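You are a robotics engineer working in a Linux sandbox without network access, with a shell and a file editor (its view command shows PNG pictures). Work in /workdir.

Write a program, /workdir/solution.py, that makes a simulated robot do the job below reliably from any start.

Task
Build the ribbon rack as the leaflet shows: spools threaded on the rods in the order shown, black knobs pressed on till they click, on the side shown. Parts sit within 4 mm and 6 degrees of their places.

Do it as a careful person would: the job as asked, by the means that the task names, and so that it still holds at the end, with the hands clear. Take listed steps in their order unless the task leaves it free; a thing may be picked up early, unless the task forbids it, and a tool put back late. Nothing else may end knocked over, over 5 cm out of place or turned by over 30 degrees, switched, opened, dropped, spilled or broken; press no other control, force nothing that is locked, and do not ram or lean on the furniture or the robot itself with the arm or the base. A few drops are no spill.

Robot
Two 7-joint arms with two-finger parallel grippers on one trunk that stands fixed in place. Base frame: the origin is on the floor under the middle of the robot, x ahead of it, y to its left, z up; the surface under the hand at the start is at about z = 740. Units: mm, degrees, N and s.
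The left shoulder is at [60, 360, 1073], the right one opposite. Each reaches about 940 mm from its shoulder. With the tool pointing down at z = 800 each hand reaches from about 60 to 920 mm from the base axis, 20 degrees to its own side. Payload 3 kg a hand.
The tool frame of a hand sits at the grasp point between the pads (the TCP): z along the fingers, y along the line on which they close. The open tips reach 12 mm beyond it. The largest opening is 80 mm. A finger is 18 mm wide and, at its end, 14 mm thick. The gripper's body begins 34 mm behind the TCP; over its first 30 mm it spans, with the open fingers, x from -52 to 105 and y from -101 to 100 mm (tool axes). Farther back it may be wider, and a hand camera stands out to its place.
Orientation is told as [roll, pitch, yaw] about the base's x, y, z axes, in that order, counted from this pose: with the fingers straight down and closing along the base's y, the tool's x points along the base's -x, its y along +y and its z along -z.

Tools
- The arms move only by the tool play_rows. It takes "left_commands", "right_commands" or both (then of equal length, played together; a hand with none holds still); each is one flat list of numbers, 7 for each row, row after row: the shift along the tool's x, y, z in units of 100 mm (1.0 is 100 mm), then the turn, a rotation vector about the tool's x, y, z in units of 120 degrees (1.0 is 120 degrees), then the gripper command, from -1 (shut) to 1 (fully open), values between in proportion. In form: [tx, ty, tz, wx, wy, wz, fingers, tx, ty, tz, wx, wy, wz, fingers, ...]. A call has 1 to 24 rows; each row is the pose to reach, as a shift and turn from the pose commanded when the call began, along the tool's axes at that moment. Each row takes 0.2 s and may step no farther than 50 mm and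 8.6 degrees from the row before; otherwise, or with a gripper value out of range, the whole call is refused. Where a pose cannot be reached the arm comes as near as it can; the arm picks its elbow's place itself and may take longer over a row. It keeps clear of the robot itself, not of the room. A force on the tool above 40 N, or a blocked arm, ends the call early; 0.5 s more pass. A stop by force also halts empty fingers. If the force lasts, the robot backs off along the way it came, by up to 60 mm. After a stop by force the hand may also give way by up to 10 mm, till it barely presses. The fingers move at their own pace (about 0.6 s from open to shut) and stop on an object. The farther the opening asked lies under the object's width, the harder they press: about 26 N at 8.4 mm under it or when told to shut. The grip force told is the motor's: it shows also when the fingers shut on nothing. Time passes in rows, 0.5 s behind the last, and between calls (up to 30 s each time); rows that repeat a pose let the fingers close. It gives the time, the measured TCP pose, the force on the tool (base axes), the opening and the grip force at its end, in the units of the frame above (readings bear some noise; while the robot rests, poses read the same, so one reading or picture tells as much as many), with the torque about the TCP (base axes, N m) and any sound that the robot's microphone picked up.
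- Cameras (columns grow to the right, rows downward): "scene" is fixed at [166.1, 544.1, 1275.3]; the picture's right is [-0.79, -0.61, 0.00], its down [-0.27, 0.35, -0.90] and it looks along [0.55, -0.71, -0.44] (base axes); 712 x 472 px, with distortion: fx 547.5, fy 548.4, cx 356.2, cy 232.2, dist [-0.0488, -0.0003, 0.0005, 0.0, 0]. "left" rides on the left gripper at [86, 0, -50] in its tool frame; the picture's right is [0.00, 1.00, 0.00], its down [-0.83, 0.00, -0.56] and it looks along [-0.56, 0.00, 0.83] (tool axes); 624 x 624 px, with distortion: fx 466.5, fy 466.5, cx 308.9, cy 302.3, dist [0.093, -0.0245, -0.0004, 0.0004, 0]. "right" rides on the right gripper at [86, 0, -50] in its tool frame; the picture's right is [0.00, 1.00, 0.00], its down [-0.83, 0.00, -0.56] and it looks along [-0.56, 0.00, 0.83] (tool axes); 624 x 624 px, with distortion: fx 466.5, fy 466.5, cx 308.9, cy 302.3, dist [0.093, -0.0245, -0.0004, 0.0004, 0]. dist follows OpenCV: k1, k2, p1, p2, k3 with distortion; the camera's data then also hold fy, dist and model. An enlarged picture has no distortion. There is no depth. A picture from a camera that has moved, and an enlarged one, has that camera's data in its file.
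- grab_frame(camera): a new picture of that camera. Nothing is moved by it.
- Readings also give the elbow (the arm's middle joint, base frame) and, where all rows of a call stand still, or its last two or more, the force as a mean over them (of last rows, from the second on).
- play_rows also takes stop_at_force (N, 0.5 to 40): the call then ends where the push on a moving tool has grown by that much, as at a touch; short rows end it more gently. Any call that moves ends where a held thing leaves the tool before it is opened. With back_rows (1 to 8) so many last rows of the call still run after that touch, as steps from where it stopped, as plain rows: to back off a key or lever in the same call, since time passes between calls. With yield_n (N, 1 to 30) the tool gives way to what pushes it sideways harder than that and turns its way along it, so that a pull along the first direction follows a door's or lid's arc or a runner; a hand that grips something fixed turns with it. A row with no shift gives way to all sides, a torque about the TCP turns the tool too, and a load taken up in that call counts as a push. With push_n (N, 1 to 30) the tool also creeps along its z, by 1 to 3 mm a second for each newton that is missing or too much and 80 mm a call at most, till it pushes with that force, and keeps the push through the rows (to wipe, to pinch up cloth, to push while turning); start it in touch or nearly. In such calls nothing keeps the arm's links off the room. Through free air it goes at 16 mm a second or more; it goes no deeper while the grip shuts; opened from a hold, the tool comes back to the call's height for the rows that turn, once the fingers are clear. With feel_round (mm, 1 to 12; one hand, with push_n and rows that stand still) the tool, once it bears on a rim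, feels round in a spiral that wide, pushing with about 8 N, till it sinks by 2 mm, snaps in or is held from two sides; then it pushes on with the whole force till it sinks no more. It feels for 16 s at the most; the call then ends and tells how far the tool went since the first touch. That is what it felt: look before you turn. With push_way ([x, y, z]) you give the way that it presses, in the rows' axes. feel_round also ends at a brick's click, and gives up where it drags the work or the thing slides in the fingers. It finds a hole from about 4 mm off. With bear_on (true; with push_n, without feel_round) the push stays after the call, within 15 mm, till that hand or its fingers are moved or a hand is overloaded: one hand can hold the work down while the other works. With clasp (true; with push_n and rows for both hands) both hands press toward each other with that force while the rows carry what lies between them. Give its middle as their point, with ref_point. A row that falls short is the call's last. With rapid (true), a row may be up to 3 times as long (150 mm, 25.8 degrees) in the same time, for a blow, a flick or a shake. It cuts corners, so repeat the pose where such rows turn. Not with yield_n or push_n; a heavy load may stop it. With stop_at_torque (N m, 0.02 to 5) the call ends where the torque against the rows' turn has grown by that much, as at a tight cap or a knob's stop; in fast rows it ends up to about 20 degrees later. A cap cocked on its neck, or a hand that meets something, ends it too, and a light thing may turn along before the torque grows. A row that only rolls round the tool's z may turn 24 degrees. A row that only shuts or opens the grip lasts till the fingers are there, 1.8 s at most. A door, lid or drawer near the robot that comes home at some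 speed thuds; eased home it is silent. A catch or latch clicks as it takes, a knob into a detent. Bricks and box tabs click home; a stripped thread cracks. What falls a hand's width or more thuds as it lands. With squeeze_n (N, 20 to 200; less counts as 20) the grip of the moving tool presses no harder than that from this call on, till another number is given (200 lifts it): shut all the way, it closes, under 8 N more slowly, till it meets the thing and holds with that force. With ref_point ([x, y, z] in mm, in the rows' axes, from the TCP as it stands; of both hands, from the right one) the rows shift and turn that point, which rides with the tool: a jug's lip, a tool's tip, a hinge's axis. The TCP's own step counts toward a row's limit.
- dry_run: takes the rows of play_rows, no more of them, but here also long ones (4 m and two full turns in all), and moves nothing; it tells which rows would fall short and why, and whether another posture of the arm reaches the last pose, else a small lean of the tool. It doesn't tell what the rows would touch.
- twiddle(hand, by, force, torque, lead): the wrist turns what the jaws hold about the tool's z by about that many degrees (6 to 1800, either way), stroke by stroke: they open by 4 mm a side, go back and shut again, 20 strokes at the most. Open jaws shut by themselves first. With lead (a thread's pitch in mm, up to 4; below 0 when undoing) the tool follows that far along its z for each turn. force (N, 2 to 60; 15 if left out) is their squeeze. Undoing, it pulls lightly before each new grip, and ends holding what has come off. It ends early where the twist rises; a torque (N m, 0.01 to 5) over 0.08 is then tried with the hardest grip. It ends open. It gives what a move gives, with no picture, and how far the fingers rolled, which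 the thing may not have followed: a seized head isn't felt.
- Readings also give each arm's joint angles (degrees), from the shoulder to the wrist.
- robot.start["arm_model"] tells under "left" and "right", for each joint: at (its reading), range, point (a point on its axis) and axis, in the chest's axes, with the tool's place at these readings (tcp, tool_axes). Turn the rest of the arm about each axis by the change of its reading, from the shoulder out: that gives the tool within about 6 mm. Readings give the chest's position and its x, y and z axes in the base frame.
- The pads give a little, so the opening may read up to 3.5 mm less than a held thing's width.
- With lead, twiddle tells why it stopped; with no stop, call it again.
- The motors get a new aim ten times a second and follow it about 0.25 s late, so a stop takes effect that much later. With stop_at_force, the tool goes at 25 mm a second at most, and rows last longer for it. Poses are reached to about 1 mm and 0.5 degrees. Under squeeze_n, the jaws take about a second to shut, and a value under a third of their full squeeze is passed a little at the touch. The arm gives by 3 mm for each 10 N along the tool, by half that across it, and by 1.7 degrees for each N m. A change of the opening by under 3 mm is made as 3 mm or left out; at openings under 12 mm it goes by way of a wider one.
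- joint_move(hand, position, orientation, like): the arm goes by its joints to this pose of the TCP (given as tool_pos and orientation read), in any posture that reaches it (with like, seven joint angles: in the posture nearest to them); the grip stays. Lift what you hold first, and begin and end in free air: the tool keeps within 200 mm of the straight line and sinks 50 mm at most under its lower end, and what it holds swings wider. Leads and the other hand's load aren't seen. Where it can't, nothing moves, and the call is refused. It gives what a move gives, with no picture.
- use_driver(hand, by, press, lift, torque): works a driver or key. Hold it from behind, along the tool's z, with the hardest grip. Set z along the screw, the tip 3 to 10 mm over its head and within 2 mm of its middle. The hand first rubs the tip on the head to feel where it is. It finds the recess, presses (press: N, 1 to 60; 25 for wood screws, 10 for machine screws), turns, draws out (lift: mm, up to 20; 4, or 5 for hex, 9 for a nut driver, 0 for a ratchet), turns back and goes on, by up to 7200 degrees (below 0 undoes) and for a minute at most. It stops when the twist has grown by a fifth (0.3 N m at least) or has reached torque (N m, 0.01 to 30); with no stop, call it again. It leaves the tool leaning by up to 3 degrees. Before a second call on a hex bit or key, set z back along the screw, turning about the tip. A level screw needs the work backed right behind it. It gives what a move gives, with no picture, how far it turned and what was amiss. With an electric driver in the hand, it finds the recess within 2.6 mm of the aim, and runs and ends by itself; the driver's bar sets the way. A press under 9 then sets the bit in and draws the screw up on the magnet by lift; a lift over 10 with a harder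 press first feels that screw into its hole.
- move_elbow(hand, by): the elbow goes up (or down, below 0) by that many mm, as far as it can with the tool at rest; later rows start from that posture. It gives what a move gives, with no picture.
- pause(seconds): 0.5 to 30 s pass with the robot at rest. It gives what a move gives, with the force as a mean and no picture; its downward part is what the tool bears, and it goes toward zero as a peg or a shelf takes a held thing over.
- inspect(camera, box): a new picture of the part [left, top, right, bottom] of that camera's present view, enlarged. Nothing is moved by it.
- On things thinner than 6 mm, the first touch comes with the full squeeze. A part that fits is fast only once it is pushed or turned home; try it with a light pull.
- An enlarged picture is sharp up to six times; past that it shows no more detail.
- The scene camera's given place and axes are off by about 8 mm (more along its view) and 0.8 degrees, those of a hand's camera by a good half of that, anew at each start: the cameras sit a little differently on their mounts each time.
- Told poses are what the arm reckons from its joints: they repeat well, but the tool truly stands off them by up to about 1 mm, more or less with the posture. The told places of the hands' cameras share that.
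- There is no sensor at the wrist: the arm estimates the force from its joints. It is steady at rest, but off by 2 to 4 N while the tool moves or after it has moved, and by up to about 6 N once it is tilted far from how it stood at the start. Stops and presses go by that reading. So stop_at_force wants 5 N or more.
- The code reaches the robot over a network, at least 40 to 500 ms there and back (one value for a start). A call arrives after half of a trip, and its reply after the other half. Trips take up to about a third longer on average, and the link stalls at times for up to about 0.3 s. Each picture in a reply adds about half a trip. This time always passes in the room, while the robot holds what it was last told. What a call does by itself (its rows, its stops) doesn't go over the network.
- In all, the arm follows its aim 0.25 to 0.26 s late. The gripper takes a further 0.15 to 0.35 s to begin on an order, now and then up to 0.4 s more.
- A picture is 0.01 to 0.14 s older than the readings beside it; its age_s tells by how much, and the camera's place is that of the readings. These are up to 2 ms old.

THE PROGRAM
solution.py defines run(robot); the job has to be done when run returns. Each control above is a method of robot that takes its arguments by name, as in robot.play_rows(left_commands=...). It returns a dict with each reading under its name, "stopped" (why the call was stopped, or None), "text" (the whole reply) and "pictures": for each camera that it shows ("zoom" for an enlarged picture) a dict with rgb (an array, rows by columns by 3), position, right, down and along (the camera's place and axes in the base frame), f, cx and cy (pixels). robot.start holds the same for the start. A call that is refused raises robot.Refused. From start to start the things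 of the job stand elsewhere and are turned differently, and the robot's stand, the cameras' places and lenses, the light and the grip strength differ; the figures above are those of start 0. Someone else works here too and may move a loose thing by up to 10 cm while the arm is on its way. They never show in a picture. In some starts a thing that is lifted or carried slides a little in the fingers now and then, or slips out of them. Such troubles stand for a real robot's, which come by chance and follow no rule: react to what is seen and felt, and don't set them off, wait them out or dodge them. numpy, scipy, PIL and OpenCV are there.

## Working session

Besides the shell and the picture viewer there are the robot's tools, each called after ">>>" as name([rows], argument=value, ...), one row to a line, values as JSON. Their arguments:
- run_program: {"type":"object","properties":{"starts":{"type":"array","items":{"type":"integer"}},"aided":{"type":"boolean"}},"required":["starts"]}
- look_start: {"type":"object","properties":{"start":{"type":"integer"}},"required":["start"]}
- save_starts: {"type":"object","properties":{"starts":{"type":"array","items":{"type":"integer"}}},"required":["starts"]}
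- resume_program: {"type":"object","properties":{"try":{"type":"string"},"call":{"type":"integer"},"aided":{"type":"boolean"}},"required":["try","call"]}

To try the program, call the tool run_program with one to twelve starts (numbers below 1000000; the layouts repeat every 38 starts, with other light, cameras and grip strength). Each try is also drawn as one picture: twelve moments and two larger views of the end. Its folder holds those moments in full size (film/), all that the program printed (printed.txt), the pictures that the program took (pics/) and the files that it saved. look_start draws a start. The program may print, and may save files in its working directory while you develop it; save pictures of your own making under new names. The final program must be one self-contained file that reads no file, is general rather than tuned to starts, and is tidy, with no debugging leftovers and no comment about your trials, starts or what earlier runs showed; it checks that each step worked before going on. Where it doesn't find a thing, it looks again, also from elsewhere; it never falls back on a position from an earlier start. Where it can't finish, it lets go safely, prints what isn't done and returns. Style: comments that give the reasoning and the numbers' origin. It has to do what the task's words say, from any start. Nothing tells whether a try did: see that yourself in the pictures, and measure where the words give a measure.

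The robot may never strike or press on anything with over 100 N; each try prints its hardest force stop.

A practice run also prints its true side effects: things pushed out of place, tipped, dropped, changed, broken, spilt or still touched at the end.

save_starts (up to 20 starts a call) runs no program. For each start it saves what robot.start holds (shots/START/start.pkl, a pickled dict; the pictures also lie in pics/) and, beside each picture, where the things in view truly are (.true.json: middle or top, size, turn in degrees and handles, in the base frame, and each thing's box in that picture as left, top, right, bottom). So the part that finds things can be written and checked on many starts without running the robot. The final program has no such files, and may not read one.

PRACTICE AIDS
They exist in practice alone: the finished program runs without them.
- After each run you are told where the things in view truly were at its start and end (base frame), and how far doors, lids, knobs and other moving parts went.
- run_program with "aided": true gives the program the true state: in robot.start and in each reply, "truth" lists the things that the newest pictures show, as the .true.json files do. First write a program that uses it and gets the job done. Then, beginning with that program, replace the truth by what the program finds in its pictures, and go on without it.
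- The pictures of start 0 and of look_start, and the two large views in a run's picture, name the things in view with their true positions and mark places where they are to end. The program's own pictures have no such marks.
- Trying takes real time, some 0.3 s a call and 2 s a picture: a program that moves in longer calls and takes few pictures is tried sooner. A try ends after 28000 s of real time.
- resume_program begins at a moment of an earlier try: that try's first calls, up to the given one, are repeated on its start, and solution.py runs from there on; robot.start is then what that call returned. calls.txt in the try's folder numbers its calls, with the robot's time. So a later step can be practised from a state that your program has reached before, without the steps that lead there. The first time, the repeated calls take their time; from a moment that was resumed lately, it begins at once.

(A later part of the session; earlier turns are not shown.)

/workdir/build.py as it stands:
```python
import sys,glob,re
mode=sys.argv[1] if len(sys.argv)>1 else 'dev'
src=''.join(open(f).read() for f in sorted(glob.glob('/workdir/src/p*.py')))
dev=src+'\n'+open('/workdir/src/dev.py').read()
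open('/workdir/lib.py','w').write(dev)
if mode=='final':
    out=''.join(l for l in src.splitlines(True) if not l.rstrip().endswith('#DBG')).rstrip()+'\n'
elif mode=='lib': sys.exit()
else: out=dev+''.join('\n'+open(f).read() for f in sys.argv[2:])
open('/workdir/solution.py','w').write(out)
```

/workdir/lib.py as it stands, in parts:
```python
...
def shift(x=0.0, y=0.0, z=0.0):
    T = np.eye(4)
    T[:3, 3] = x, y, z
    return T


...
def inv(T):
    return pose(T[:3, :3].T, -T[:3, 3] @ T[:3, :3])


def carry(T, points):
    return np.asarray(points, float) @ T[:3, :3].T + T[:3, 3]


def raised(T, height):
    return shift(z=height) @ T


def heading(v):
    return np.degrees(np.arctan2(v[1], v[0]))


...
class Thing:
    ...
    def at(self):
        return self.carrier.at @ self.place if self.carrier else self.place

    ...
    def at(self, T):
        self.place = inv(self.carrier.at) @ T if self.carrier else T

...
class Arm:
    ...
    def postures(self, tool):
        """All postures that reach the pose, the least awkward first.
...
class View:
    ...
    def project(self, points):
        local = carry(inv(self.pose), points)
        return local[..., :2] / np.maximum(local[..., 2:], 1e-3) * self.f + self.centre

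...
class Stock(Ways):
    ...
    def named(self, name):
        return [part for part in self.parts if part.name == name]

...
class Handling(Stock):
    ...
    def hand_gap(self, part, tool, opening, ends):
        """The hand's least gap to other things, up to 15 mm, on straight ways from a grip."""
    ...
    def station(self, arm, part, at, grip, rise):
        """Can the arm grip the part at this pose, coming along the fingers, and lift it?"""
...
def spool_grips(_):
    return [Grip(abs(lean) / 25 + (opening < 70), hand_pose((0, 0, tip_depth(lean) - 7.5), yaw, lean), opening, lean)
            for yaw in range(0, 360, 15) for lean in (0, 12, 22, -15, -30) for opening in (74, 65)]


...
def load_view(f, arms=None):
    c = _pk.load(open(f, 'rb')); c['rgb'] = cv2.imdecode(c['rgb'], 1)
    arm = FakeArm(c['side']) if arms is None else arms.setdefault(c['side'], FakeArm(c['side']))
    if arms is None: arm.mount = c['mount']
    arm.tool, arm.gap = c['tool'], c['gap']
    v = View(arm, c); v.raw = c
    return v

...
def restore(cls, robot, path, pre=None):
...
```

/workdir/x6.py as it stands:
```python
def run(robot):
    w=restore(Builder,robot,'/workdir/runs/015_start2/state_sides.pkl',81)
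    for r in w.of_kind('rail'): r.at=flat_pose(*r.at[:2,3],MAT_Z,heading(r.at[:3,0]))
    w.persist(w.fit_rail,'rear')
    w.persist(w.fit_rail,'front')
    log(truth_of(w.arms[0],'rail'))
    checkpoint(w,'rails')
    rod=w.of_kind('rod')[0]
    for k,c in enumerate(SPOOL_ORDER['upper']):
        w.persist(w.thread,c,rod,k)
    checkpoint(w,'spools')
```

```bash
cd /workdir && cat src/p8_steps.py src/dev.py lg.sh vs.py; cat x5.py
```

```text
# --------------------------------------------------------------------------
# The leaflet's steps
# --------------------------------------------------------------------------

# How far the rack may stand from where it was last seen, after being worked on.
NUDGED = (1, 1, 0.4, 0.05, 0.05, 0.3)


class Builder(Handling):
    @property
    def base(self):
        return self.named('base')[0]

    def height_left(self, arm, at):
        return (inv(at) @ arm.tool @ arm.in_hand)[:3, 3] @ at[2, :3]

    def sight(self, arm, *targets):
        view = arm.look()
        self.check_hold(arm, view)
        for target, spread in targets:
            self.confirm(target, view, spread)
        return view

    def fit_side(self, y):
        place = shift(0, y, SLOT_FLOOR)
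        arm = self.fetch('side', side_grips, [(0, self.base.at @ place)], 50)
        side = arm.held
        self.bring(arm, [(0, self.base.at @ place)], 50)
        self.sight(arm, (self.base, None))

        def tipped(x, z, angle):
            return self.base.at @ place @ shift(x - 90, 0, z) @ turn('y', -angle) @ shift(x=90)

        self.hold_at(arm, tipped(2.5, 19, 2.5), step=20)
        self.sight(arm, (self.base, (1, 1, 0.5, 0.1, 0.1, 0.4)))
        for way in ((2.5, 17, 2.5), (2.5, 10, 2.5), (-1.5, 10, 2.5), (-1.5, 8, 0), (0, -4, 0)):
            if self.hold_at(arm, tipped(*way), step=2, stop_at_force=TOUCH):
                break
        log('SIDE left', self.height_left(arm, self.base.at @ place))  #DBG
        side.join(self.base, place)
        return arm

    def pull_base(self, arm, goal):
        held = inv(self.base.at) @ arm.tool
        arm.glide(raised(goal @ held, 1), step=4, rest=1)
        self.base.at = goal

    def across_sides(self, place):
        """Move a place that spans the rack to suit the sides, which have play in their slots."""
        x, _, z = place[:3, 3]
        right, left = sorted((carry(side.place, (x, 0, z - SLOT_FLOOR)) for side in self.named('side')),
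                             key=lambda end: end[1])
        middle = (left + right) / 2
        return flat_pose(*middle[:2], 0, heading(left - right) - 90) @ shift(x=-x) @ place

    def fit_rail(self, which):
        x, z = RAIL_PLACES[which]
        places = [(0, self.base.at @ shift(x, 0, z) @ turn('z', yaw)) for yaw in (90, -90)]
        arm = self.fetch('rail', rail_grips, places, 35)
        rail, place = arm.held, inv(self.base.at) @ self.bring(arm, places, 35)
        self.sight(arm, (self.base, NUDGED))
        self.hold_at(arm, raised(self.base.at @ place, 17), step=15)
        # The notches' bevels forgive about 1.5 mm along the rail, so steps of 2.5 miss nothing.
        for along in (0, 2.5, -2.5, 5, -5):
            self.sight(arm, (self.base, NUDGED))
            seat = self.base.at @ shift(y=along) @ self.across_sides(place)
            self.hold_at(arm, raised(seat, 13), step=10)
            self.hold_at(arm, raised(seat, -8), step=2, stop_at_force=TOUCH)
            log('RAIL left', along, self.height_left(arm, seat))  #DBG
            if self.height_left(arm, seat) < 2.5 or along == -5:
                break
            arm.glide(raised(arm.tool, 17 - self.height_left(arm, seat)), step=10)
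        self.let_go(arm)
        self.inspect_fit(rail, place, arm)

    def inspect_fit(self, part, place, arm):
        """Look at the rack from aslant; the part counts as built in if it lies at its place."""
        ahead = heading(self.base.at[:3, 0])
        view = self.view_of(part.middle, 230, [ahead + a for a in (0, 25, -25, 50, -50, 130, -130)], arm)
        self.confirm(self.base, view, (1.5, 1.5, 0.3, 0.1, 0.1, 0.6))
        if not self.confirm(part, view, (4, 2, 5, 1, 3, 1)):
            self.lose(part)
            raise Trouble(f'the {part.name} is not where it was put')
        off = untwist(inv(self.base.at @ place) @ part.at)
        log('FIT', part.name, off.round(1))  #DBG
        if np.linalg.norm(off[:3]) > 3 or np.linalg.norm(off[3:]) > 3:
            raise Trouble(f'the {part.name} has not gone home')
        part.join(self.base, inv(self.base.at) @ part.at)

    def thread(self, colour, rod, count):
        rest = KNOB_LENGTH + SPOOL_HEIGHT * (count + 0.5)
        low = max(ROD_LENGTH - 32, rest + 1)

        def places():
            return [(0, rod.at @ shift(z=low) @ turn('z', yaw)) for yaw in range(0, 360, 30)]

        arm = self.fetch(colour, spool_grips, places(), ROD_LENGTH + 55 - low)
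        spool = arm.held
        place = inv(rod.at) @ self.bring(arm, places(), ROD_LENGTH + 55 - low)
        self.sight(arm, (rod, (1.5, 1.5, 0.7, 0.5, 0.5, 0.01)))
        self.hold_at(arm, rod.at @ shift(z=ROD_LENGTH + 14 - low) @ place, step=20)
        stopped = self.hold_at(arm, rod.at @ place, step=4, stop_at_force=8)
        log('SPOOL left', self.height_left(arm, rod.at @ place), stopped)  #DBG
        self.let_go(arm)
        spool.join(rod, shift(z=rest))
        self.confirm(spool, arm.look(), (1, 1, 3, 1, 1, 0.01))

    def press_knob(self, rod):
        def places():
            return [(0, rod.at @ shift(z=LOADED_LENGTH) @ turn('z', yaw) @ turn('x', 180))
                    for yaw in range(0, 360, 30)]

        arm = self.fetch('knob', knob_grips, places(), 35)
        knob = arm.held
        place = inv(rod.at) @ self.bring(arm, places(), 35)
        self.sight(arm, (rod, (1.5, 1.5, 0.7, 0.5, 0.5, 0.01)))
        self.hold_at(arm, rod.at @ shift(z=17) @ place, step=15)
        self.sight(arm, (rod, (1, 1, 0.7, 0.3, 0.3, 0.01)))
        self.hold_at(arm, rod.at @ shift(z=14) @ place, step=15)
        stopped = self.hold_at(arm, rod.at @ shift(z=-12) @ place, step=1.5, stop_at_force=32)
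        log('KNOB left', self.height_left(arm, rod.at @ place), arm.reading['text'])  #DBG
        self.sight(arm)
        self.let_go(arm)
        knob.join(rod, place)
        self.confirm(knob, arm.look(), (1, 1, 3, 1, 1, 0.01))

    def lay_rod(self, which):
        x, z = ROD_PLACES[which]

        def places():
            return [(0, self.base.at @ shift(x, LOADED_LENGTH / 2, z) @ turn('x', 90) @ turn('z', spin))
                    for spin in range(0, 360, 15)]

        arm = self.fetch('loaded rod', rod_grips, places(), 60)
        return arm
import pickle as _pk, os as _os, time as _time
np.set_printoptions(precision=2, suppress=True, linewidth=200)
_LOG = [None]
def log(*a):
    if _LOG[0] is None: _LOG[0] = open('log.txt', 'a', buffering=1) if 'runs' in _os.getcwd() else False
    print(*a, file=_LOG[0] or None)
def extras(r):
    ex = {k: v for k, v in r.items() if not k.startswith(('left_', 'right_', 'chest', 'left joints', 'right joints')) and k not in ('t', 'text', 'truth', 'pictures') and v is not None and not k.startswith('stopped in')}
    if 'stopped' in ex: ex['stopped'] = ex['stopped'][:110]
    return ex or ''

def draw(view, matches, scale=1, crop=False):
    from PIL import Image, ImageDraw
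    im = np.clip(view.image, 0, 255); im = (im / 255) ** 0.75 * 255
    im = Image.fromarray(im.astype(np.uint8)); im = im.resize((im.width * scale, im.height * scale), Image.BICUBIC); d = ImageDraw.Draw(im)
    allp = []
    for e in matches:
        if not len(e.points): continue
        ok = (e.weights > 0.5) & (np.abs(e.misses) < 1.5)
        for p, g in zip((e.pixels + 0.5) * scale, ok):
            d.rectangle([p[0] - .7, p[1] - .7, p[0] + .7, p[1] + .7], fill=(0, 255, 0) if g else (255, 0, 255))
        p = (e.pixels.mean(0) + .5) * scale; allp.append(e.pixels * scale)
        d.text(tuple(p), f'{e.thing.name[:6]} {e.support:.2f}', fill=(255, 255, 0), stroke_width=1, stroke_fill=(0, 0, 0), font_size=13)
    if crop and allp:
        P = np.vstack(allp); c = (P.min(0) + P.max(0)) / 2; h = (P.max(0) - P.min(0)).max() / 2 + 20
        im = im.crop((int(c[0] - h), int(c[1] - h), int(c[0] + h), int(c[1] + h)))
    return im

_N = [0]
def save_view(arm, reply):
    _N[0] += 1
    c = dict(reply['pictures']['zoom']); c['rgb'] = cv2.imencode('.png', np.asarray(c['rgb']))[1]
    c.update(tool=arm.tool, gap=arm.gap, side=arm.side, mount=arm.mount.copy(), truth=reply.get('truth'), call=_PRE[0] + getattr(arm.robot, '_n', 0) - 1,
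             reading={k: v for k, v in reply.items() if k not in ('pictures', 'truth')}, held=arm.held and (arm.held.kind, arm.held.name, arm.in_hand))
    _pk.dump(c, open(f'v{_N[0]:03d}.pkl', 'wb'))
    d = untwist(arm.tool @ inv(arm.aim)); log(f'  view v{_N[0]:03d} call', c['call'], 'seen-aim', (arm.tool[:3, 3] - arm.aim[:3, 3]).round(2), d[3:].round(2))
class FakeArm:
    def __init__(s, side): s.mount = np.zeros(6); s.side = side; s.held = None
def load_view(f, arms=None):
    c = _pk.load(open(f, 'rb')); c['rgb'] = cv2.imdecode(c['rgb'], 1)
    arm = FakeArm(c['side']) if arms is None else arms.setdefault(c['side'], FakeArm(c['side']))
    if arms is None: arm.mount = c['mount']
    arm.tool, arm.gap = c['tool'], c['gap']
    v = View(arm, c); v.raw = c
    return v

_PRE = [0]
def checkpoint(w, name):
    robot = w.robot; n = w.ncalls = _PRE[0] + robot._n - 1
    w.robot = None
    for a in w.arms: a.robot = None; a.reading = {k: v for k, v in a.reading.items() if k != 'pictures'}
    _pk.dump(w.__dict__ | {'_dump': _plain(w)} if 0 else _plain(w), open(f'state_{name}.pkl', 'wb'))
    w.robot = robot
    for a in w.arms: a.robot = robot
    log('CHECKPOINT', name, 'call', n); print('checkpoint', name, 'call', n)
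def _plain(w):
    import io
    class P(_pk.Pickler):
        def persistent_id(s, o):
            return o.__name__ if isinstance(o, type) and o.__name__ in globals() and o.__module__ == __name__ else None
    b = io.BytesIO(); P(b).dump(w.__dict__); return b.getvalue()
def restore(cls, robot, path, pre=None):
    import io
    class U(_pk.Unpickler):
        def persistent_load(s, n): return globals()[n]
    w = cls.__new__(cls); w.__dict__.update(U(io.BytesIO(_pk.load(open(path, 'rb')))).load()); w.robot = robot
    _PRE[0] = pre or getattr(w, 'ncalls', 0)
    for a in w.arms:
        a.robot = robot
        if not hasattr(a, 'aim'): a.aim = a.tool
    return w
def truth_of(arm, word):
    r = arm.robot.grab_frame(camera=arm.side)
    return [(t['name'][-9:], t['centre'], t['yaw'], t['tilt']) for t in r.get('truth') or [] if any(x in t['name'] for x in word.split())]
#!/bin/bash
# lg.sh NNN [from] [to]
grep -vE "ratio|rows|swing (left|right)|fingers|  view|confirm (red|teal|blue|white|yellow|purple|pink|green|orange|black)|spot" runs/$1*/log.txt | sed -E 's/ +/ /g; s/support/s/; s/share/sh/' | cut -c1-${W:-150} | sed -n "${2:-1},${3:-200}p"
import sys,glob
from lib import *
from sheet import sheet
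cols,size=int(sys.argv[1]),int(sys.argv[2]); fs=sys.argv[3:]
sheet([load_view(f).raw['rgb'] for f in fs],'v/a.png',cols,size,[f[-22:-4] for f in fs])
def up(w):
    for t in w.parts+w.furniture:
        if 'at' in t.__dict__: t.place=t.__dict__.pop('at'); t.carrier=None
    return w
def run(robot):
    w=up(restore(Builder,robot,'/workdir/runs/010_start2/state_survey.pkl'))
    L,R=w.arms; M=w.mat.at
    R.aim=R.tool; L.aim=L.tool
    s=w.of_kind('side')
    arm=w.fit_side(s[0],SLOT_Y)
    w.pull_base(arm,M@shift(-50)); w.let_go(arm); w.confirm(w.base,arm.look()); s[0].place=shift(0,SLOT_Y,4); log(truth_of(arm,'base side'))
    arm=w.fit_side(s[1],-SLOT_Y); w.let_go(arm); w.confirm(w.base,arm.look()); s[1].place=shift(0,-SLOT_Y,4); log(truth_of(arm,'base side'))
    checkpoint(w,'sides')
    rail=min(w.of_kind('rail'),key=lambda r:r.middle[1])
    arm,place=w.fit_rail(rail,'rear')
    log([ (untwist(s.place)).round(2) for s in w.named('side')], truth_of(arm,'rail side'))
    checkpoint(w,'rail_hover')
    T=w.base.at@place
    st=w.hold_at(arm,raised(T,-4),step=2,stop_at_force=10)
    log('RAIL left',w.height_left(arm,T),truth_of(arm,'rail side base'))
    w.sight(arm)
    checkpoint(w,'rail_in')
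```

View /workdir/start0/pics/000_scene.png

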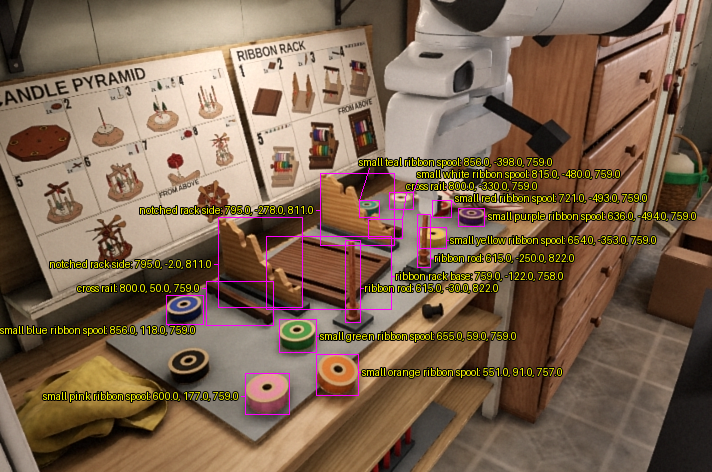

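```bash
cd /workdir && python3 build.py dev x6.py && ls runs && cat off.py | head -50
```

```text
003_start12
004_start2
005_start2
006_start2
007_start2
008_start0
009_start2
010_start2
011_start2
012_start2
013_start2
014_start2
015_start2
016_start2
017_start2
018_start2
019_start2
020_start2
import json,pickle
from lib import *
class Fake:
    def __init__(s,st): s.start=st; s._n=0
def truths(s):
    th={}
    for c in ['scene','left','right']:
        for t in json.load(open(f'/workdir/shots/{s}/pics/000_{c}.true.json'))['things']:
            th[(t['name'],tuple(t['centre']))]=t
    return list(th.values())
def make(s):
    st=pickle.load(open(f'/workdir/shots/{s}/start.pkl','rb')); st.setdefault('stopped',None)
    w=Builder(Fake(st)); th=truths(s)
    sides=sorted([t for t in th if 'side' in t['name']],key=lambda t:-t['centre'][1])
    a,b=(np.array(t['centre']) for t in sides)
    M=flat_pose(*((a+b)/2)[:2],MAT_Z,heading(a-b)-90)
    w.mat=Thing('mat',M)
    w.furniture=([w.mat]+[Thing(k,M) for k in ('bench','room','cloths')]+[Thing('stand',M@shift(y=y)) for y in STANDS]+[Thing('holder',M@shift(x,y)) for x,y in HOLDERS])
    w.parts=([Thing('side',M@shift(y=y)) for y in STANDS]+[Thing('rod',M@shift(x,y)) for x,y in HOLDERS])
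    for t in th:
        c=t['centre']
        if 'base' in t['name']:
            yaw=wrap(t['yaw']+90+45,180)-45
            yaw=yaw-180 if yaw>45 else yaw
            w.parts.append(Thing('base',flat_pose(c[0],c[1],MAT_Z,yaw))); w.true_yaw=t['yaw']
        if 'rail' in t['name']: w.parts.append(Thing('rail',flat_pose(c[0],c[1],c[2]-10,t['yaw'])))
        if 'spool' in t['name']: w.parts.append(Thing('spool',shift(*c),t['name'].split()[1]))
    for arm in w.arms:
        arm.parked=arm.posture_over(M[1,3]+420*arm.outward)
        arm.reading=dict(arm.reading); arm.reading[arm.side+'_joint angles']=arm.parked.tolist()
    return w
if __name__=='__main__':
    for s in range(38):
        w=make(s); M=w.mat.at; B=inv(M)@w.base.at
        print(s,'M',M[:2,3].round(),round(heading(M[:3,0])),'base',B[:2,3].round(),round(heading(B[:3,0])),w.true_yaw,'rails',[((inv(M)@r.at)[:2,3].round().astype(int).tolist(),round(heading((inv(M)@r.at)[:3,0]))) for r in w.of_kind('rail')])
```

>>> resume_program(try="015_start2", call=81, aided=true)

```text
start 2: the program crashed; ended at 544 s after 190 calls; force stops 1, the hardest at 40 N; side effects: none; picture: runs/021_start2/film.png
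truly, at the start (base frame, mm): ribbon rack base middle [765.0, -43.0, 758.0], turned -89.0 degrees; notched rack side middle [788.0, 95.0, 811.0], turned -89.0 degrees; cross rail middle [793.0, 147.0, 759.0], turned -1.0 degrees; ribbon rod middle [609.0, 65.0, 822.0], turned -89.0 degrees; small red ribbon spool middle [760.0, -301.0, 759.0], turned -89.0 degrees; small orange ribbon spool middle [715.0, 222.0, 759.0], turned 9.0 degrees; small yellow ribbon spool middle [633.0, -276.0, 759.0], turned 94.0 degrees; small green ribbon spool middle [610.0, 184.0, 759.0], turned 49.0 degrees; small teal ribbon spool middle [854.0, -300.0, 759.0], turned -89.0 degrees; notched rack side middle [792.0, -181.0, 811.0], turned -89.0 degrees; cross rail middle [797.0, -233.0, 759.0], turned 3.0 degrees; ribbon rod middle [611.0, -155.0, 822.0], turned -89.0 degrees; small blue ribbon spool middle [848.0, 216.0, 759.0], turned -89.0 degrees; small purple ribbon spool middle [650.0, -360.0, 759.0], turned 175.0 degrees; small pink ribbon spool middle [620.0, 286.0, 759.0], turned 92.0 degrees; small white ribbon spool middle [738.0, -389.0, 759.0], turned 124.0 degrees
truly, at the end (base frame, mm): ribbon rack base middle [739.0, -44.0, 758.0], turned -89.0 degrees; notched rack side middle [739.0, 19.0, 815.0], turned -89.0 degrees; cross rail middle [664.0, -45.0, 794.0], turned -89.0 degrees; ribbon rod middle [609.0, 65.0, 822.0], turned -89.0 degrees; small red ribbon spool middle [760.0, -301.0, 759.0], turned -89.0 degrees; small orange ribbon spool middle [715.0, 222.0, 759.0], turned 9.0 degrees; small yellow ribbon spool middle [633.0, -276.0, 759.0], turned 94.0 degrees; small green ribbon spool middle [610.0, 184.0, 759.0], turned 49.0 degrees; small teal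 ribbon spool middle [854.0, -300.0, 759.0], turned -89.0 degrees; notched rack side middle [741.0, -106.0, 815.0], turned -89.0 degrees; cross rail middle [816.0, -43.0, 874.0], turned 91.0 degrees; ribbon rod middle [611.0, -155.0, 822.0], turned -89.0 degrees; small blue ribbon spool middle [607.0, 66.0, 790.0], turned 61.0 degrees; small purple ribbon spool middle [608.0, 65.0, 810.0], turned 86.0 degrees; small pink ribbon spool middle [609.0, 65.0, 830.0], turned 93.0 degrees; small white ribbon spool middle [607.0, 65.0, 850.0], turned 31.0 degrees
Trying again: the rail is not where it was.
Trying again: the rail is not where it was.
Trying again: the fingers did not shut squarely on the rail.
Trying again: the rail has not gone home.
checkpoint rails call 196
Trying again: no grip takes the black to its place.
Trying again: no grip takes the black to its place.
Trying again: no grip takes the black to its place.
Trying again: no grip takes the black to its place.
Trying again: no grip takes the black to its place.
Trying again: no grip takes the black to its place.
Traceback (most recent call last):
  File "solution.py", line 1860, in run
    w.persist(w.thread,c,rod,k)
    ~~~~~~~~~^^^^^^^^^^^^^^^^^^
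  File "solution.py", line 1538, in persist
    raise last
  File "solution.py", line 1532, in persist
    return step(*args)
  File "solution.py", line 1736, in thread
    arm = self.fetch(colour, spool_grips, places(), ROD_LENGTH + 55 - low)
  File "solution.py", line 1459, in fetch
    raise OutOfReach(f'no grip takes the {name} to its place')
<run_path>.OutOfReach: no grip takes the black to its place
```

```bash
cd /workdir && ./lg.sh 021 1 170
```

```text
costs [np.float64(2.94), np.float64(9.96)]
pick rail right grip (-12, 14, 0, 0) [-12. 0. 16. 0. 166. 0.] 28 t 136.4
 confirm rail s 0.24 sh 0.8 False moved [-11.8 10.8 -0. 0. 0. 0.4] at [ 785.2 -222.9 759. ]
 found rail [ 728.7 -214.5 759.1] 2.7
TROUBLE the rail is not where it was
costs [np.float64(9.96), np.float64(13.29)]
aside rail 2 inf
aside rail 9 20.36
pick rail right grip (-68, 0, 0, 0) [-68. 0. 14. 0. 180. 0.] 28 t 143.4
 confirm rail s 0.82 sh 1.0 False moved [-3.8 5.4 -0.1 0.2 -0. -0.3] at [ 724.6 -209.3 759. ]
 found rail [ 712. -210. 758.8] 2.8
TROUBLE the rail is not where it was
costs [np.float64(9.96), np.float64(20.11)]
aside rail 2 inf
aside rail 9 23.12
pick rail right grip (-12, 0, 12, 0) [-12. 0. 30. 0. 179. 19.] 24 t 175.2
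 confirm rail s 0.84 sh 1.0 True moved [ 0.1 -0.1 0.1 -0.1 -0.1 -0.1] at [ 712.1 -210.1 758.9]
 confirm rail s 0.86 sh 1.0 True moved [ 0.1 -0. -0.1 -0.1 0.1 0.1] at [ 712.1 -210.1 758.8]
costs [np.float64(9.96), np.float64(20.13)]
aside rail 2 inf
aside rail 9 23.09
pick rail right grip (-12, 0, 12, 0) [-12. 0. 30. 0. 179. 19.] 24 t 219.5
 confirm rail s 0.81 sh 1.0 True moved [ 0.1 -0.2 0.1 0.1 -0. -0.9] at [ 712.2 -210.3 759. ]
 confirm rail s 0.85 sh 1.0 True moved [-0.1 -0.2 -0.1 -0. 0.1 0.1] at [ 712.2 -210.5 758.9]
 hold rail s 0.6 sh 0.58 moved [ 0.51 2.07 0.45 -0.12 0.09 -0.4 ]
 hold rail s 0.6 sh 0.57 moved [-0.05 -0.07 -0.01 -0.17 -0.11 0.53]
 confirm rail s 0.89 sh 1.0 True moved [ 0. 2.4 0. 0. -0.2 0.4] at [ 690.2 -279.2 759. ]
costs [np.float64(3.05), np.float64(9.96)]
pick rail right grip (-12, 14, 0, 0) [-12. 0. 16. 0. 166. 0.] 28 t 272.7
 confirm rail s 0.95 sh 1.0 True moved [-0.1 0.2 -0.1 0. 0.1 0.2] at [ 690.1 -279.3 758.8]
 confirm rail s 0.95 sh 1.0 True moved [-0. 0.2 -0.1 0.1 -0. -0. ] at [ 690. -279.4 758.7]
 hold rail s 0.93 sh 0.87 moved [-0.65 0.18 0.15 -0.46 0.01 -0.05]
 hold rail s 0.93 sh 0.87 moved [ 0.04 -0.1 -0.02 -0.15 0.01 0.08]
 confirm base s 1.0 sh 0.05 True moved [ 1.4 1.2 -0.4 -0.1 0.1 -0.6] at [740.8 -41.9 758. ]
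 hold rail s 0.92 sh 0.87 moved [-0.01 -0.09 -0. 0.11 0.01 0.11]
 confirm base s 1.0 sh 0.05 True moved [ 1.4 1.2 -0.4 -0.1 0.1 -0.5] at [740.7 -41.9 758. ]
RAIL left 0 6.872974684776582
 hold rail s 0.94 sh 0.87 moved [-0.04 0.19 0.01 0.07 0. -0.17]
 confirm base s 1.0 sh 0.06 True moved [ 1.5 0.9 -0.4 -0.1 0.1 -0.7] at [740.9 -42.2 758. ]
RAIL left 2.5 5.470988913535154
 hold rail s 0.92 sh 0.87 moved [ 0.03 0.08 -0.01 -0.06 0. -0.06]
 confirm base s 0.99 sh 0.05 True moved [ 1.4 1.5 -0.4 -0.1 0.1 -0.7] at [740.7 -41.6 758. ]
RAIL left -2.5 5.456402821417881
 hold rail s 0.78 sh 0.87 moved [ 0.22 0. -0.05 0.06 -0. -0.03]
 confirm base s 1.0 sh 0.06 True moved [ 1.2 1.9 -0.4 -0.1 0.1 -0.5] at [740.6 -41.1 758. ]
RAIL left 5 5.5021482961362995
 hold rail s 0.92 sh 0.87 moved [-0.15 -0.02 0.04 0.01 -0. 0.02]
 confirm base s 1.0 sh 0.05 True moved [ 1. 1.3 -0.4 -0.1 0.1 -0.6] at [740.4 -41.8 758. ]
RAIL left -5 5.5146547702842375
 confirm base s 0.77 sh 0.17 True moved [-0.3 -1.2 -0.4 -0.1 0.1 -0.3] at [739.1 -44.3 758. ]
 confirm rail s 0.92 sh 0.94 True moved [ 0. 0.1 -0.5 -1.9 0.2 -0.3] at [814.7 -46.4 879.6]
FIT rail [-3.1 0.2 5.6 -1.8 0.1 -0.1]
TROUBLE the rail has not gone home
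costs [np.float64(2.28), np.float64(10.36)]
pick rail right grip (-12, 26, 0, 0) [-12. 0. 17. 0. 154. 0.] 28 t 331.3
 confirm rail s 0.94 sh 1.0 True moved [ 0.3 -0.1 0.5 1.1 -0.9 0.4] at [814.9 -46.2 880. ]
 confirm rail s 0.86 sh 1.0 True moved [ 0.2 0.2 -0.8 -0. 0.6 0. ] at [814.8 -46. 879.2]
 hold rail s 0.74 sh 1.0 moved [ 1.01 0.22 -0.49 -0.13 -0. 0.23]
 hold rail s 0.78 sh 1.0 moved [-0.05 0. 0.02 0.01 -0. -0.05]
 confirm base s 0.39 sh 0.04 False moved [-0.1 0.3 -0.2 -0. -0. -0.3] at [739. -44. 757.8]
 hold rail s 0.76 sh 1.0 moved [ 0.08 -0.06 -0.03 0.03 -0.01 0.06]
 confirm base s 0.57 sh 0.0 True moved [-0.1 -0.1 -0.2 0. 0. -0.4] at [739.1 -44.4 757.8]
RAIL left 0 -0.029401021500891324
 confirm base s 0.81 sh 0.19 True moved [-0.2 0. 0.3 -0. -0. 0.6] at [738.9 -44.3 758. ]
 confirm rail s 0.94 sh 0.94 True moved [ 0.5 -0.1 -0.1 -2.2 0.2 0.1] at [815.9 -42.8 873.6]
FIT rail [ 0.3 -1.5 -0.4 -2.6 -0.1 -0.2]
costs [np.float64(0.98)]
pick rail left grip (-12, 0, 0, 0) [-12. 0. 14. 0. 180. 0.] 28 t 101.2
 confirm rail s 0.96 sh 1.0 True moved [-0.2 -0.4 -0. -0.2 0.2 -0.2] at [792.9 146.9 759. ]
 confirm rail s 0.93 sh 1.0 True moved [-0.3 0. 0. 0.2 -0.1 0. ] at [792.6 146.9 759. ]
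 hold rail s 0.99 sh 0.68 moved [ 0.17 0.09 -0. -0.11 0. 0.19]
 hold rail s 0.97 sh 0.68 moved [ 0.13 0.06 -0. 0.01 0. -0. ]
 confirm base s 0.88 sh 0.27 True moved [ 0.7 0.3 -0.1 0.2 -0. -0. ] at [739.5 -44.1 758. ]
 hold rail s 0.99 sh 0.68 moved [ 0.12 -0.08 -0. -0.1 0. 0.03]
 confirm base s 0.8 sh 0.23 True moved [ 0. 0.1 -0.1 -0. -0. -0. ] at [739.6 -43.9 757.9]
RAIL left 0 0.727593296692788
 confirm base s 0.88 sh 0.48 True moved [-0.2 -0.4 -0.1 -0.2 0.1 0.1] at [739.4 -44.3 757.8]
 confirm rail s 0.98 sh 0.94 True moved [ 0.4 1.2 -1.4 1.5 -0.1 0.1] at [664.3 -45.9 793.2]
FIT rail [ 0.3 1.1 -0.6 1.4 0. 0.2]
[('ross rail', [664.0, -45.0, 794.0], -89.0, 0), ('ross rail', [816.0, -43.0, 874.0], 91.0, 0)]
CHECKPOINT rails call 196
costs [np.float64(2.96)]
pick blue left grip 22 [ 0. 0. 7. -21. 157. 4.] 74 t 406.2
 hold blue s 0.92 sh 0.95 moved [ 0.01 0.18 -0.12 0.21 0.09 -0.09]
 hold blue s 0.8 sh 0.95 moved [ 0.3 0.03 -0.2 0. 0.08 -0. ]
 confirm rod s 0.91 sh 0.9 True moved [ 0. -0.3 0.1 -0.1 -0.2 0. ] at [608.9 64.9 822.1]
SPOOL left 0.2180359742799405 None
costs [np.float64(1.07)]
pick purple right grip 0 [ 0. 0. 4. 69. -166. -0.] 74 t 371.6
 hold purple s 0.92 sh 0.89 moved [ 0.22 -0.07 0.16 0.2 -0.2 0. ]
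 hold purple s 0.91 sh 0.89 moved [ 0.19 -0.03 -0.08 0.03 0.13 -0. ]
 confirm rod s 0.86 sh 0.53 True moved [-0.2 0. -0.3 -0.1 -0.2 -0. ] at [608.5 65. 821.8]
SPOOL left 0.16685181497337198 None
costs [np.float64(1.03)]
pick pink left grip 0 [ 0. 0. 4. 0. 180. 0.] 74 t 446.8
 hold pink s 0.94 sh 0.98 moved [-0.05 -0.37 0.11 -0.06 0.04 0. ]
 hold pink s 0.93 sh 0.98 moved [-0.02 -0.07 0. 0.1 -0.03 0. ]
 confirm rod s 0.86 sh 0.44 True moved [ 0.7 -0.2 -0. 0.2 0.1 0. ] at [609.3 64.6 821.8]
SPOOL left 0.3406941443502082 None
costs [np.float64(1.0)]
pick white right grip 0 [ 0. 0. 4. 110. -143. -0.] 74 t 482.6
 hold white s 0.9 sh 0.92 moved [-0.08 0.07 0.14 -0.12 -0.39 -0. ]
 hold white s 0.9 sh 0.92 moved [ 0.71 0.18 0.74 -0.21 -0.73 -0. ]
 confirm rod s 0.87 sh 0.37 True moved [-0.2 0.6 -0.2 0.1 -0.1 0. ] at [608.9 65. 821.6]
SPOOL left 0.7923548098865133 None
costs [inf]
aside black 12 inf
TROUBLE no grip takes the black to its place
costs [inf]
aside black 12 inf
TROUBLE no grip takes the black to its place
costs [inf]
aside black 12 inf
TROUBLE no grip takes the black to its place
costs [inf]
aside black 12 inf
TROUBLE no grip takes the black to its place
costs [inf]
aside black 12 inf
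TROUBLE no grip takes the black to its place
costs [inf]
aside black 12 inf
TROUBLE no grip takes the black to its place
```

View /workdir/runs/021_start2/film.png

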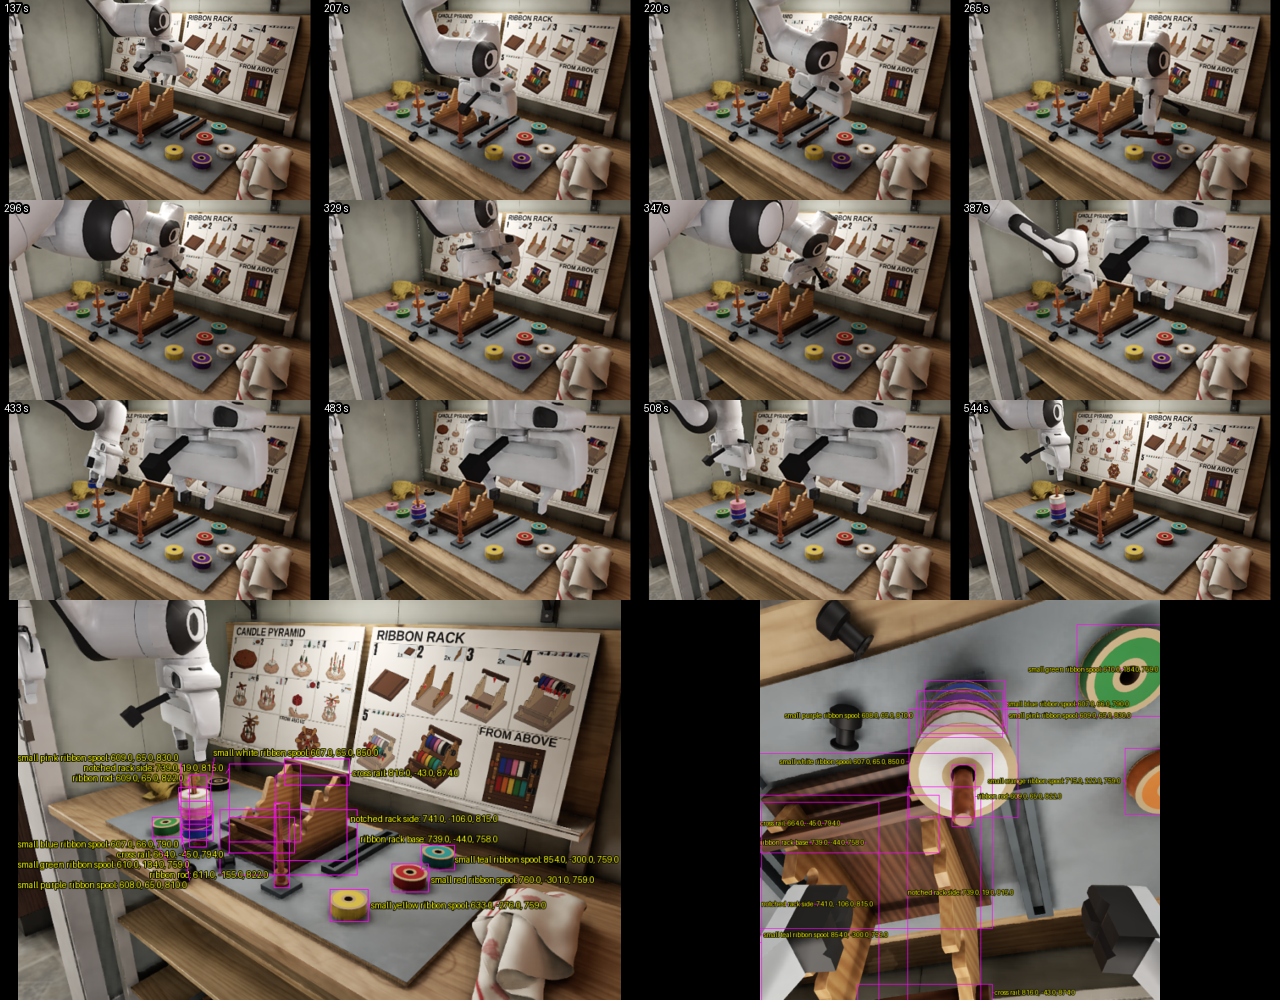

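```bash
cd /workdir && grep -n "stopped" runs/021_start2/log.txt | sed -E 's/ +/ /g' | cut -c1-260; sed -n '/pick rail right grip (-12, 0, 12, 0)/,+22p' runs/021_start2/log.txt | grep -vE "ratio|confirm (red|teal|blue|white|yellow|purple|pink|green|orange|black)|spot" | sed -E 's/ +/ /g' | cut -c1-220 | head -40; cat > /tmp/a.py <<'E'
import sys; sys.path.insert(0,'/workdir')
from lib import *
import off
w=restore(Builder,None,'/workdir/runs/021_start2/state_rails.pkl')
M=w.mat.at
for p in w.parts: print(p.name,(inv(M)@p.at)[:3,3].round(1),p.at[:3,2].round(2))
b=w.named('black')[0]
for arm in w.arms:
  for g in spool_grips(b):
    tool=b.at@g.tool
    n=len(arm.postures(tool))
    if n and g.opening==74: print(arm.side,g.family,round(heading(-tool[:3,0])),n,round(w.hand_gap(b,tool,g.opening,[tool@shift(z=-75),raised(tool,35)]),1),w.station(arm,b,b.at,g,35) is not None,end=' | ')
E
python3 /tmp/a.py | cut -c1-2500
```

```text
43: fingers right 0 -> 0.0 grip 0.0 F [-0.2 0.7 0.5] {'stopped': 'stopped in row 1 (right hand): the force on the tool passed its limit at 40 N (the readings are from after the', 'stops so far': '1, the hardest at 40 N'}
101: rows right [815.3 -53.6 887.2] err [ -4.5 -0.2 -14.3 0.1 0.5 0.3] F [-1.4 -0.7 1. ] gap 11.8 [ 16 64 7 46 7 65 -74] {'stop_at_force': 10.0} {'stopped': 'stopped in row 8 (right hand): the force on the tool changed by as much as was asked; the commanded po
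108: rows right [815.8 -52.5 885.6] err [ -2.8 -0.5 -13.1 -0.3 -0.3 -0.2] F [-0.7 -1.6 2.1] gap 11.8 [ 16 65 8 45 7 66 -75] {'stop_at_force': 10.0} {'stopped': 'stopped in row 9 (right hand): the force on the tool changed by as much as was asked; the commanded
115: rows right [815.7 -57.2 885.6] err [ -3.1 -0.3 -13. 0.4 -0.3 -0.4] F [ 0.4 -0.2 2.8] gap 11.8 [ 16 63 8 48 7 64 -76] {'stop_at_force': 10.0} {'stopped': 'stopped in row 9 (right hand): the force on the tool changed by as much as was asked; the commanded p
122: rows right [815.9 -50.1 885.7] err [ -2.5 -0.6 -13.3 -0.2 -0. 0. ] F [ 1. -0.3 0.1] gap 11.8 [ 16 66 8 44 7 66 -74] {'stop_at_force': 10.0} {'stopped': 'stopped in row 9 (right hand): the force on the tool changed by as much as was asked; the commanded po
129: rows right [815.3 -59. 885.7] err [ -3.7 0.2 -13. -0.2 -0. 0.2] F [ 0.1 -0.4 2.5] gap 11.8 [ 15 64 8 47 7 65 -75] {'stop_at_force': 10.0} {'stopped': 'stopped in row 9 (right hand): the force on the tool changed by as much as was asked; the commanded pose
170: rows right [815.9 -54.7 880.2] err [-4. -1.1 -6.8 0.2 -0.3 -0.4] F [ 0.8 -0.3 0.9] gap 11.8 [ 11 62 13 55 17 57 -83] {'stop_at_force': 10.0} {'stopped': 'stopped in row 12 (right hand): the force on the tool changed by as much as was asked; the commanded 
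208: rows left [663.6 -33.6 798.3] err [-0.3 -0.3 -8.7 0.1 -0.1 -0.3] F [-0.4 0.2 0.4] gap 11.8 [ 28 51 7 82 -7 47 -52] {'stop_at_force': 10.0} {'stopped': 'stopped in row 10 (left hand): the force on the tool changed by as much as was asked; the commanded pos
pick rail right grip (-12, 0, 12, 0) [-12. 0. 30. 0. 179. 19.] 24 t 175.2
 fingers right 24 -> 24.1 grip 0.1 F [ 1. -1.5 -0.5] 
 swing right [ 700.9 -226.6 851.9] err [-0. -0.5 0.3 -0.3 -0. 0.2] gap 24.1 [ 2 34 9 104 11 41 -2] dq 0.4 t 208.9 
 view v003 call 90 seen-aim [ 0.3 -0.26 -0.05] [ 0.2 -0.04 -0.09]
 confirm rail support 0.84 share 1.0 True moved [ 0.1 -0.1 0.1 -0.1 -0.1 -0.1] at [ 712.1 -210.1 758.9]
 rows right [ 700.2 -218.8 818.2] err [ 0.3 0. -0. 0.1 -0.2 0. ] F [-1.3 -1.2 -0.9] gap 24.1 [ 3 38 9 104 11 37 -2] {'stop_at_force': 10.0} 
 view v004 call 92 seen-aim [-0.15 -0.23 0.13] [-0.11 -0.21 0.01]
 confirm rail support 0.86 share 1.0 True moved [ 0.1 -0. -0.1 -0.1 0.1 0.1] at [ 712.1 -210.1 758.8]
 rows right [ 699.5 -210.8 779.2] err [ 0.7 -0.1 -0.3 -0.1 -0.3 0.1] F [-1.1 1.1 -0.6] gap 24.1 [ 4 43 9 102 11 34 -2] {'stop_at_force': 10.0} 
 fingers right 0 -> 0.0 grip 0.0 F [-0.2 0.7 0.5] {'stopped': 'stopped in row 1 (right hand): the force on the tool passed its limit at 40 N (the readings are from after the', 'stops so far': '1, the hardest at 40 N'}
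 fingers right 24 -> 24.1 grip 0.0 F [-0.1 1.1 2.4] {'stops so far': '1, the hardest at 40 N'}
 rows right [ 700.7 -226. 851.9] err [ 0.2 -0.1 0.4 0. -0.4 0. ] F [-0.7 -0.4 -1.5] gap 24.1 [ 2 34 9 105 11 40 -2] {'stops so far': '1, the hardest at 40 N'}
TROUBLE the fingers did not shut squarely on the rail
costs [np.float64(9.96), np.float64(20.13)]
aside rail 2 inf
aside rail 9 23.09
pick rail right grip (-12, 0, 12, 0) [-12. 0. 30. 0. 179. 19.] 24 t 219.5
 swing right [ 701. -227. 852.7] err [-0. -0.9 -0.6 0. -0.4 0.1] gap 24.1 [ 5 34 6 104 13 40 -3] dq 0.6 t 250.6 {'stops so far': '1, the hardest at 40 N'}
 view v005 call 98 seen-aim [-0.15 -0.5 0.2 ] [-0.08 -0.35 -0.16]
 confirm rail support 0.81 share 1.0 True moved [ 0.1 -0.2 0.1 0.1 -0. -0.9] at [ 712.2 -210.3 759. ]
 rows right [ 701.1 -218.9 818.3] err [-0.6 0. -0.1 -0.3 0.1 -0.3] F [1. 0.3 0.3] gap 24.1 [ 5 38 6 104 14 38 -3] {'stop_at_force': 10.0} {'stops so far': '1, the hardest at 40 N'}
 view v006 call 100 seen-aim [ 0.4 -0.62 0.1 ] [ 0.22 -0. 0.26]
 confirm rail support 0.85 share 1.0 True moved [-0.1 -0.2 -0.1 -0. 0.1 0.1] at [ 712.2 -210.5 758.9]
side [-51.5  61.3   3.8] [0. 0. 1.]
side [-50.9 -63.2   3.8] [0. 0. 1.]
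rod [-180.  110.    0.] [0. 0. 1.]
rod [-180. -110.    0.] [0. 0. 1.]
base [-51.2  -1.   -0.2] [0. 0. 1.]
green [-179.1  231.3    9.9] [ 0. -0.  1.]
orange [-72.4 265.5   9.8] [-0.01  0.    1.  ]
rail [-126.1   -1.6   34.2] [-0.02 -0.    1.  ]
knob [-208.4   22.3    9.4] [ 0.86 -0.51  0.07]
knob [-267.9   36.8    1.3] [0.84 0.55 0.05]
red [ -33.6 -259.     9.9] [ 0. -0.  1.]
yellow [-160.2 -231.7    9.9] [0. 0. 1.]
black [ 55.3 353.7   9.5] [-0.01 -0.    1.  ]
blue [ 60.3 257.3  10.2] [-0. -0.  1.]
pink [-167.1  332.5   10. ] [ 0. -0.  1.]
purple [-145.4 -316.    10. ] [-0.  0.  1.]
teal [  59.4 -258.1   10. ] [-0. -0.  1.]
white [ -55.9 -347.7    7.9] [-0.03  0.03  1.  ]
rail [ 26.4  -0.3 114.3] [-0.04 -0.    1.  ]
left 0 0 32 -10.5 False | left 12 0 54 -10.3 False | left 22 0 70 -10.3 False | left 0 15 32 -10.6 False | left 12 15 53 -11.0 False | left 22 15 71 -11.3 False | left 0 30 32 -14.0 False | left 12 30 53 -11.6 False | left 22 30 70 -9.5 False | left 0 45 32 -19.3 False | left 12 45 52 -12.4 False | left 22 45 65 -14.6 False | left 0 60 32 -27.9 False | left 12 60 48 -19.9 False | left 22 60 58 -14.8 False | left 0 75 32 -31.5 False | left 12 75 38 -25.8 False | left 22 75 42 -21.2 False | left -15 75 19 -34.9 False | left 0 90 32 -28.0 False | left 12 90 31 -28.4 False | left 22 90 27 -27.9 False | left -15 90 33 -28.8 False | left -30 90 32 -28.6 False | left 0 105 22 -29.9 False | left 12 105 5 -34.3 False | left -15 105 30 -25.4 False | left -30 105 49 -19.2 False | left 0 120 12 -29.1 False | left -15 120 18 -19.1 False | left -30 120 36 -14.9 False | left 0 135 3 -21.1 False | left -15 135 20 -14.2 False | left -30 135 32 -14.5 False | left 0 150 13 -14.9 False | left -15 150 26 -14.1 False | left -30 150 59 -8.5 False | left 0 165 24 -15.0 False | left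 -15 165 36 -13.9 False | left -30 165 49 -12.7 False | left 0 180 32 -14.9 False | left -15 180 58 -13.8 False | left -30 180 59 -11.5 False | left 0 -165 32 -14.9 False | left -15 -165 59 -13.7 False | left -30 -165 91 -11.6 False | left 0 -150 32 -14.6 False | left -15 -150 57 -13.7 False | left -30 -150 94 -10.0 False | left 0 -135 32 -21.8 False | left -15 -135 52 -14.2 False | left -30 -135 77 -14.7 False | left 0 -120 32 -29.6 False | left -15 -120 48 -18.3 False | left -30 -120 65 -14.8 False | left 0 -105 32 -31.3 False | left 12 -105 25 -35.0 False | left -15 -105 41 -25.1 False | left -30 -105 46 -20.6 False | left 0 -90 32 -28.1 False | left 12 -90 33 -28.7 False | left 22 -90 35 -28.9 False | left -15 -90 31 -28.1 False | left 0 -75 32 -30.6 False | left 12 -75 40 -27.5 False | left 22 -75 48 -22.6 False | left 0 -60 32 -30.4 False | left 12 -60 48 -20.9 False | left 22 -60 55 -14.3 False | left 0 -45 32 -22.6 False | left 12 -45 48 -13.7 False | left 22 -45 63 -14.2 False | left 0 -30 32 -11.3 False | left 12 -30 54 -13.6 False | left 22 -30 64 -12.6 False | left 0 -15 32 -11.3 False | left 12 -15 54 -10.8 False | left 22 -15 69 -11.6 False | 
```

```bash
cd /workdir && ls runs/010_start2 | head -30; cat > /tmp/a.py <<'E'
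import sys,glob; sys.path.insert(0,'/workdir')
from lib import *
from PIL import Image,ImageDraw
w=restore(Builder,None,'/workdir/runs/021_start2/state_rails.pkl')
M=w.mat.at
ims=[]
for f in sorted(glob.glob('/workdir/runs/010_start2/v0*.pkl'))[:11]:
    v=load_view(f); v.arm.mount=w.arms[v.raw['side']=='right'].mount
    s=1 if v.raw['side']=='left' else -1
    X,Y=np.meshgrid(np.arange(200,-320,-1.0),np.arange(s*430+200,s*430-200,-1.0),indexing='ij')
    P=carry(M,np.dstack([X,Y,0*X-5]).reshape(-1,3))
    px=v.project(P).reshape(*X.shape,2)
    if ((px>0)&(px<624)).all(2).mean()<0.3: continue
    im=cv2.remap(v.image,np.float32(px),None,cv2.INTER_LINEAR)
    im=Image.fromarray(np.uint8((im/255)**.7*255)); d=ImageDraw.Draw(im)
    for y in range(250,600,50): d.line([(200-(s*y-s*430),0),(200-(s*y-s*430),8)],fill='yellow'); d.text((200-(s*y-s*430),10),str(s*y),fill='yellow')
    for x in range(-300,200,50): d.line([(0,200-x),(8,200-x)],fill='yellow'); d.text((10,200-x),str(x),fill='yellow')
    ims.append(np.array(im))
print(len(ims))
ims=ims[:8]
while len(ims)%4: ims.append(0*ims[0])
Image.fromarray(np.vstack([np.hstack(ims[i:i+4]) for i in range(0,len(ims),4)])).save('/workdir/v/a.png')
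E
python3 /tmp/a.py
```

```text
calls.txt
film
film.png
log.txt
pics
printed.txt
solution.py
state_side1.pkl
state_side2.pkl
state_survey.pkl
v001.pkl
v002.pkl
v003.pkl
v004.pkl
v005.pkl
v006.pkl
v007.pkl
v008.pkl
v009.pkl
v010.pkl
v011.pkl
v012.pkl
v013.pkl
v014.pkl
v015.pkl
v016.pkl
v017.pkl
v018.pkl
v019.pkl
v020.pkl
8
```

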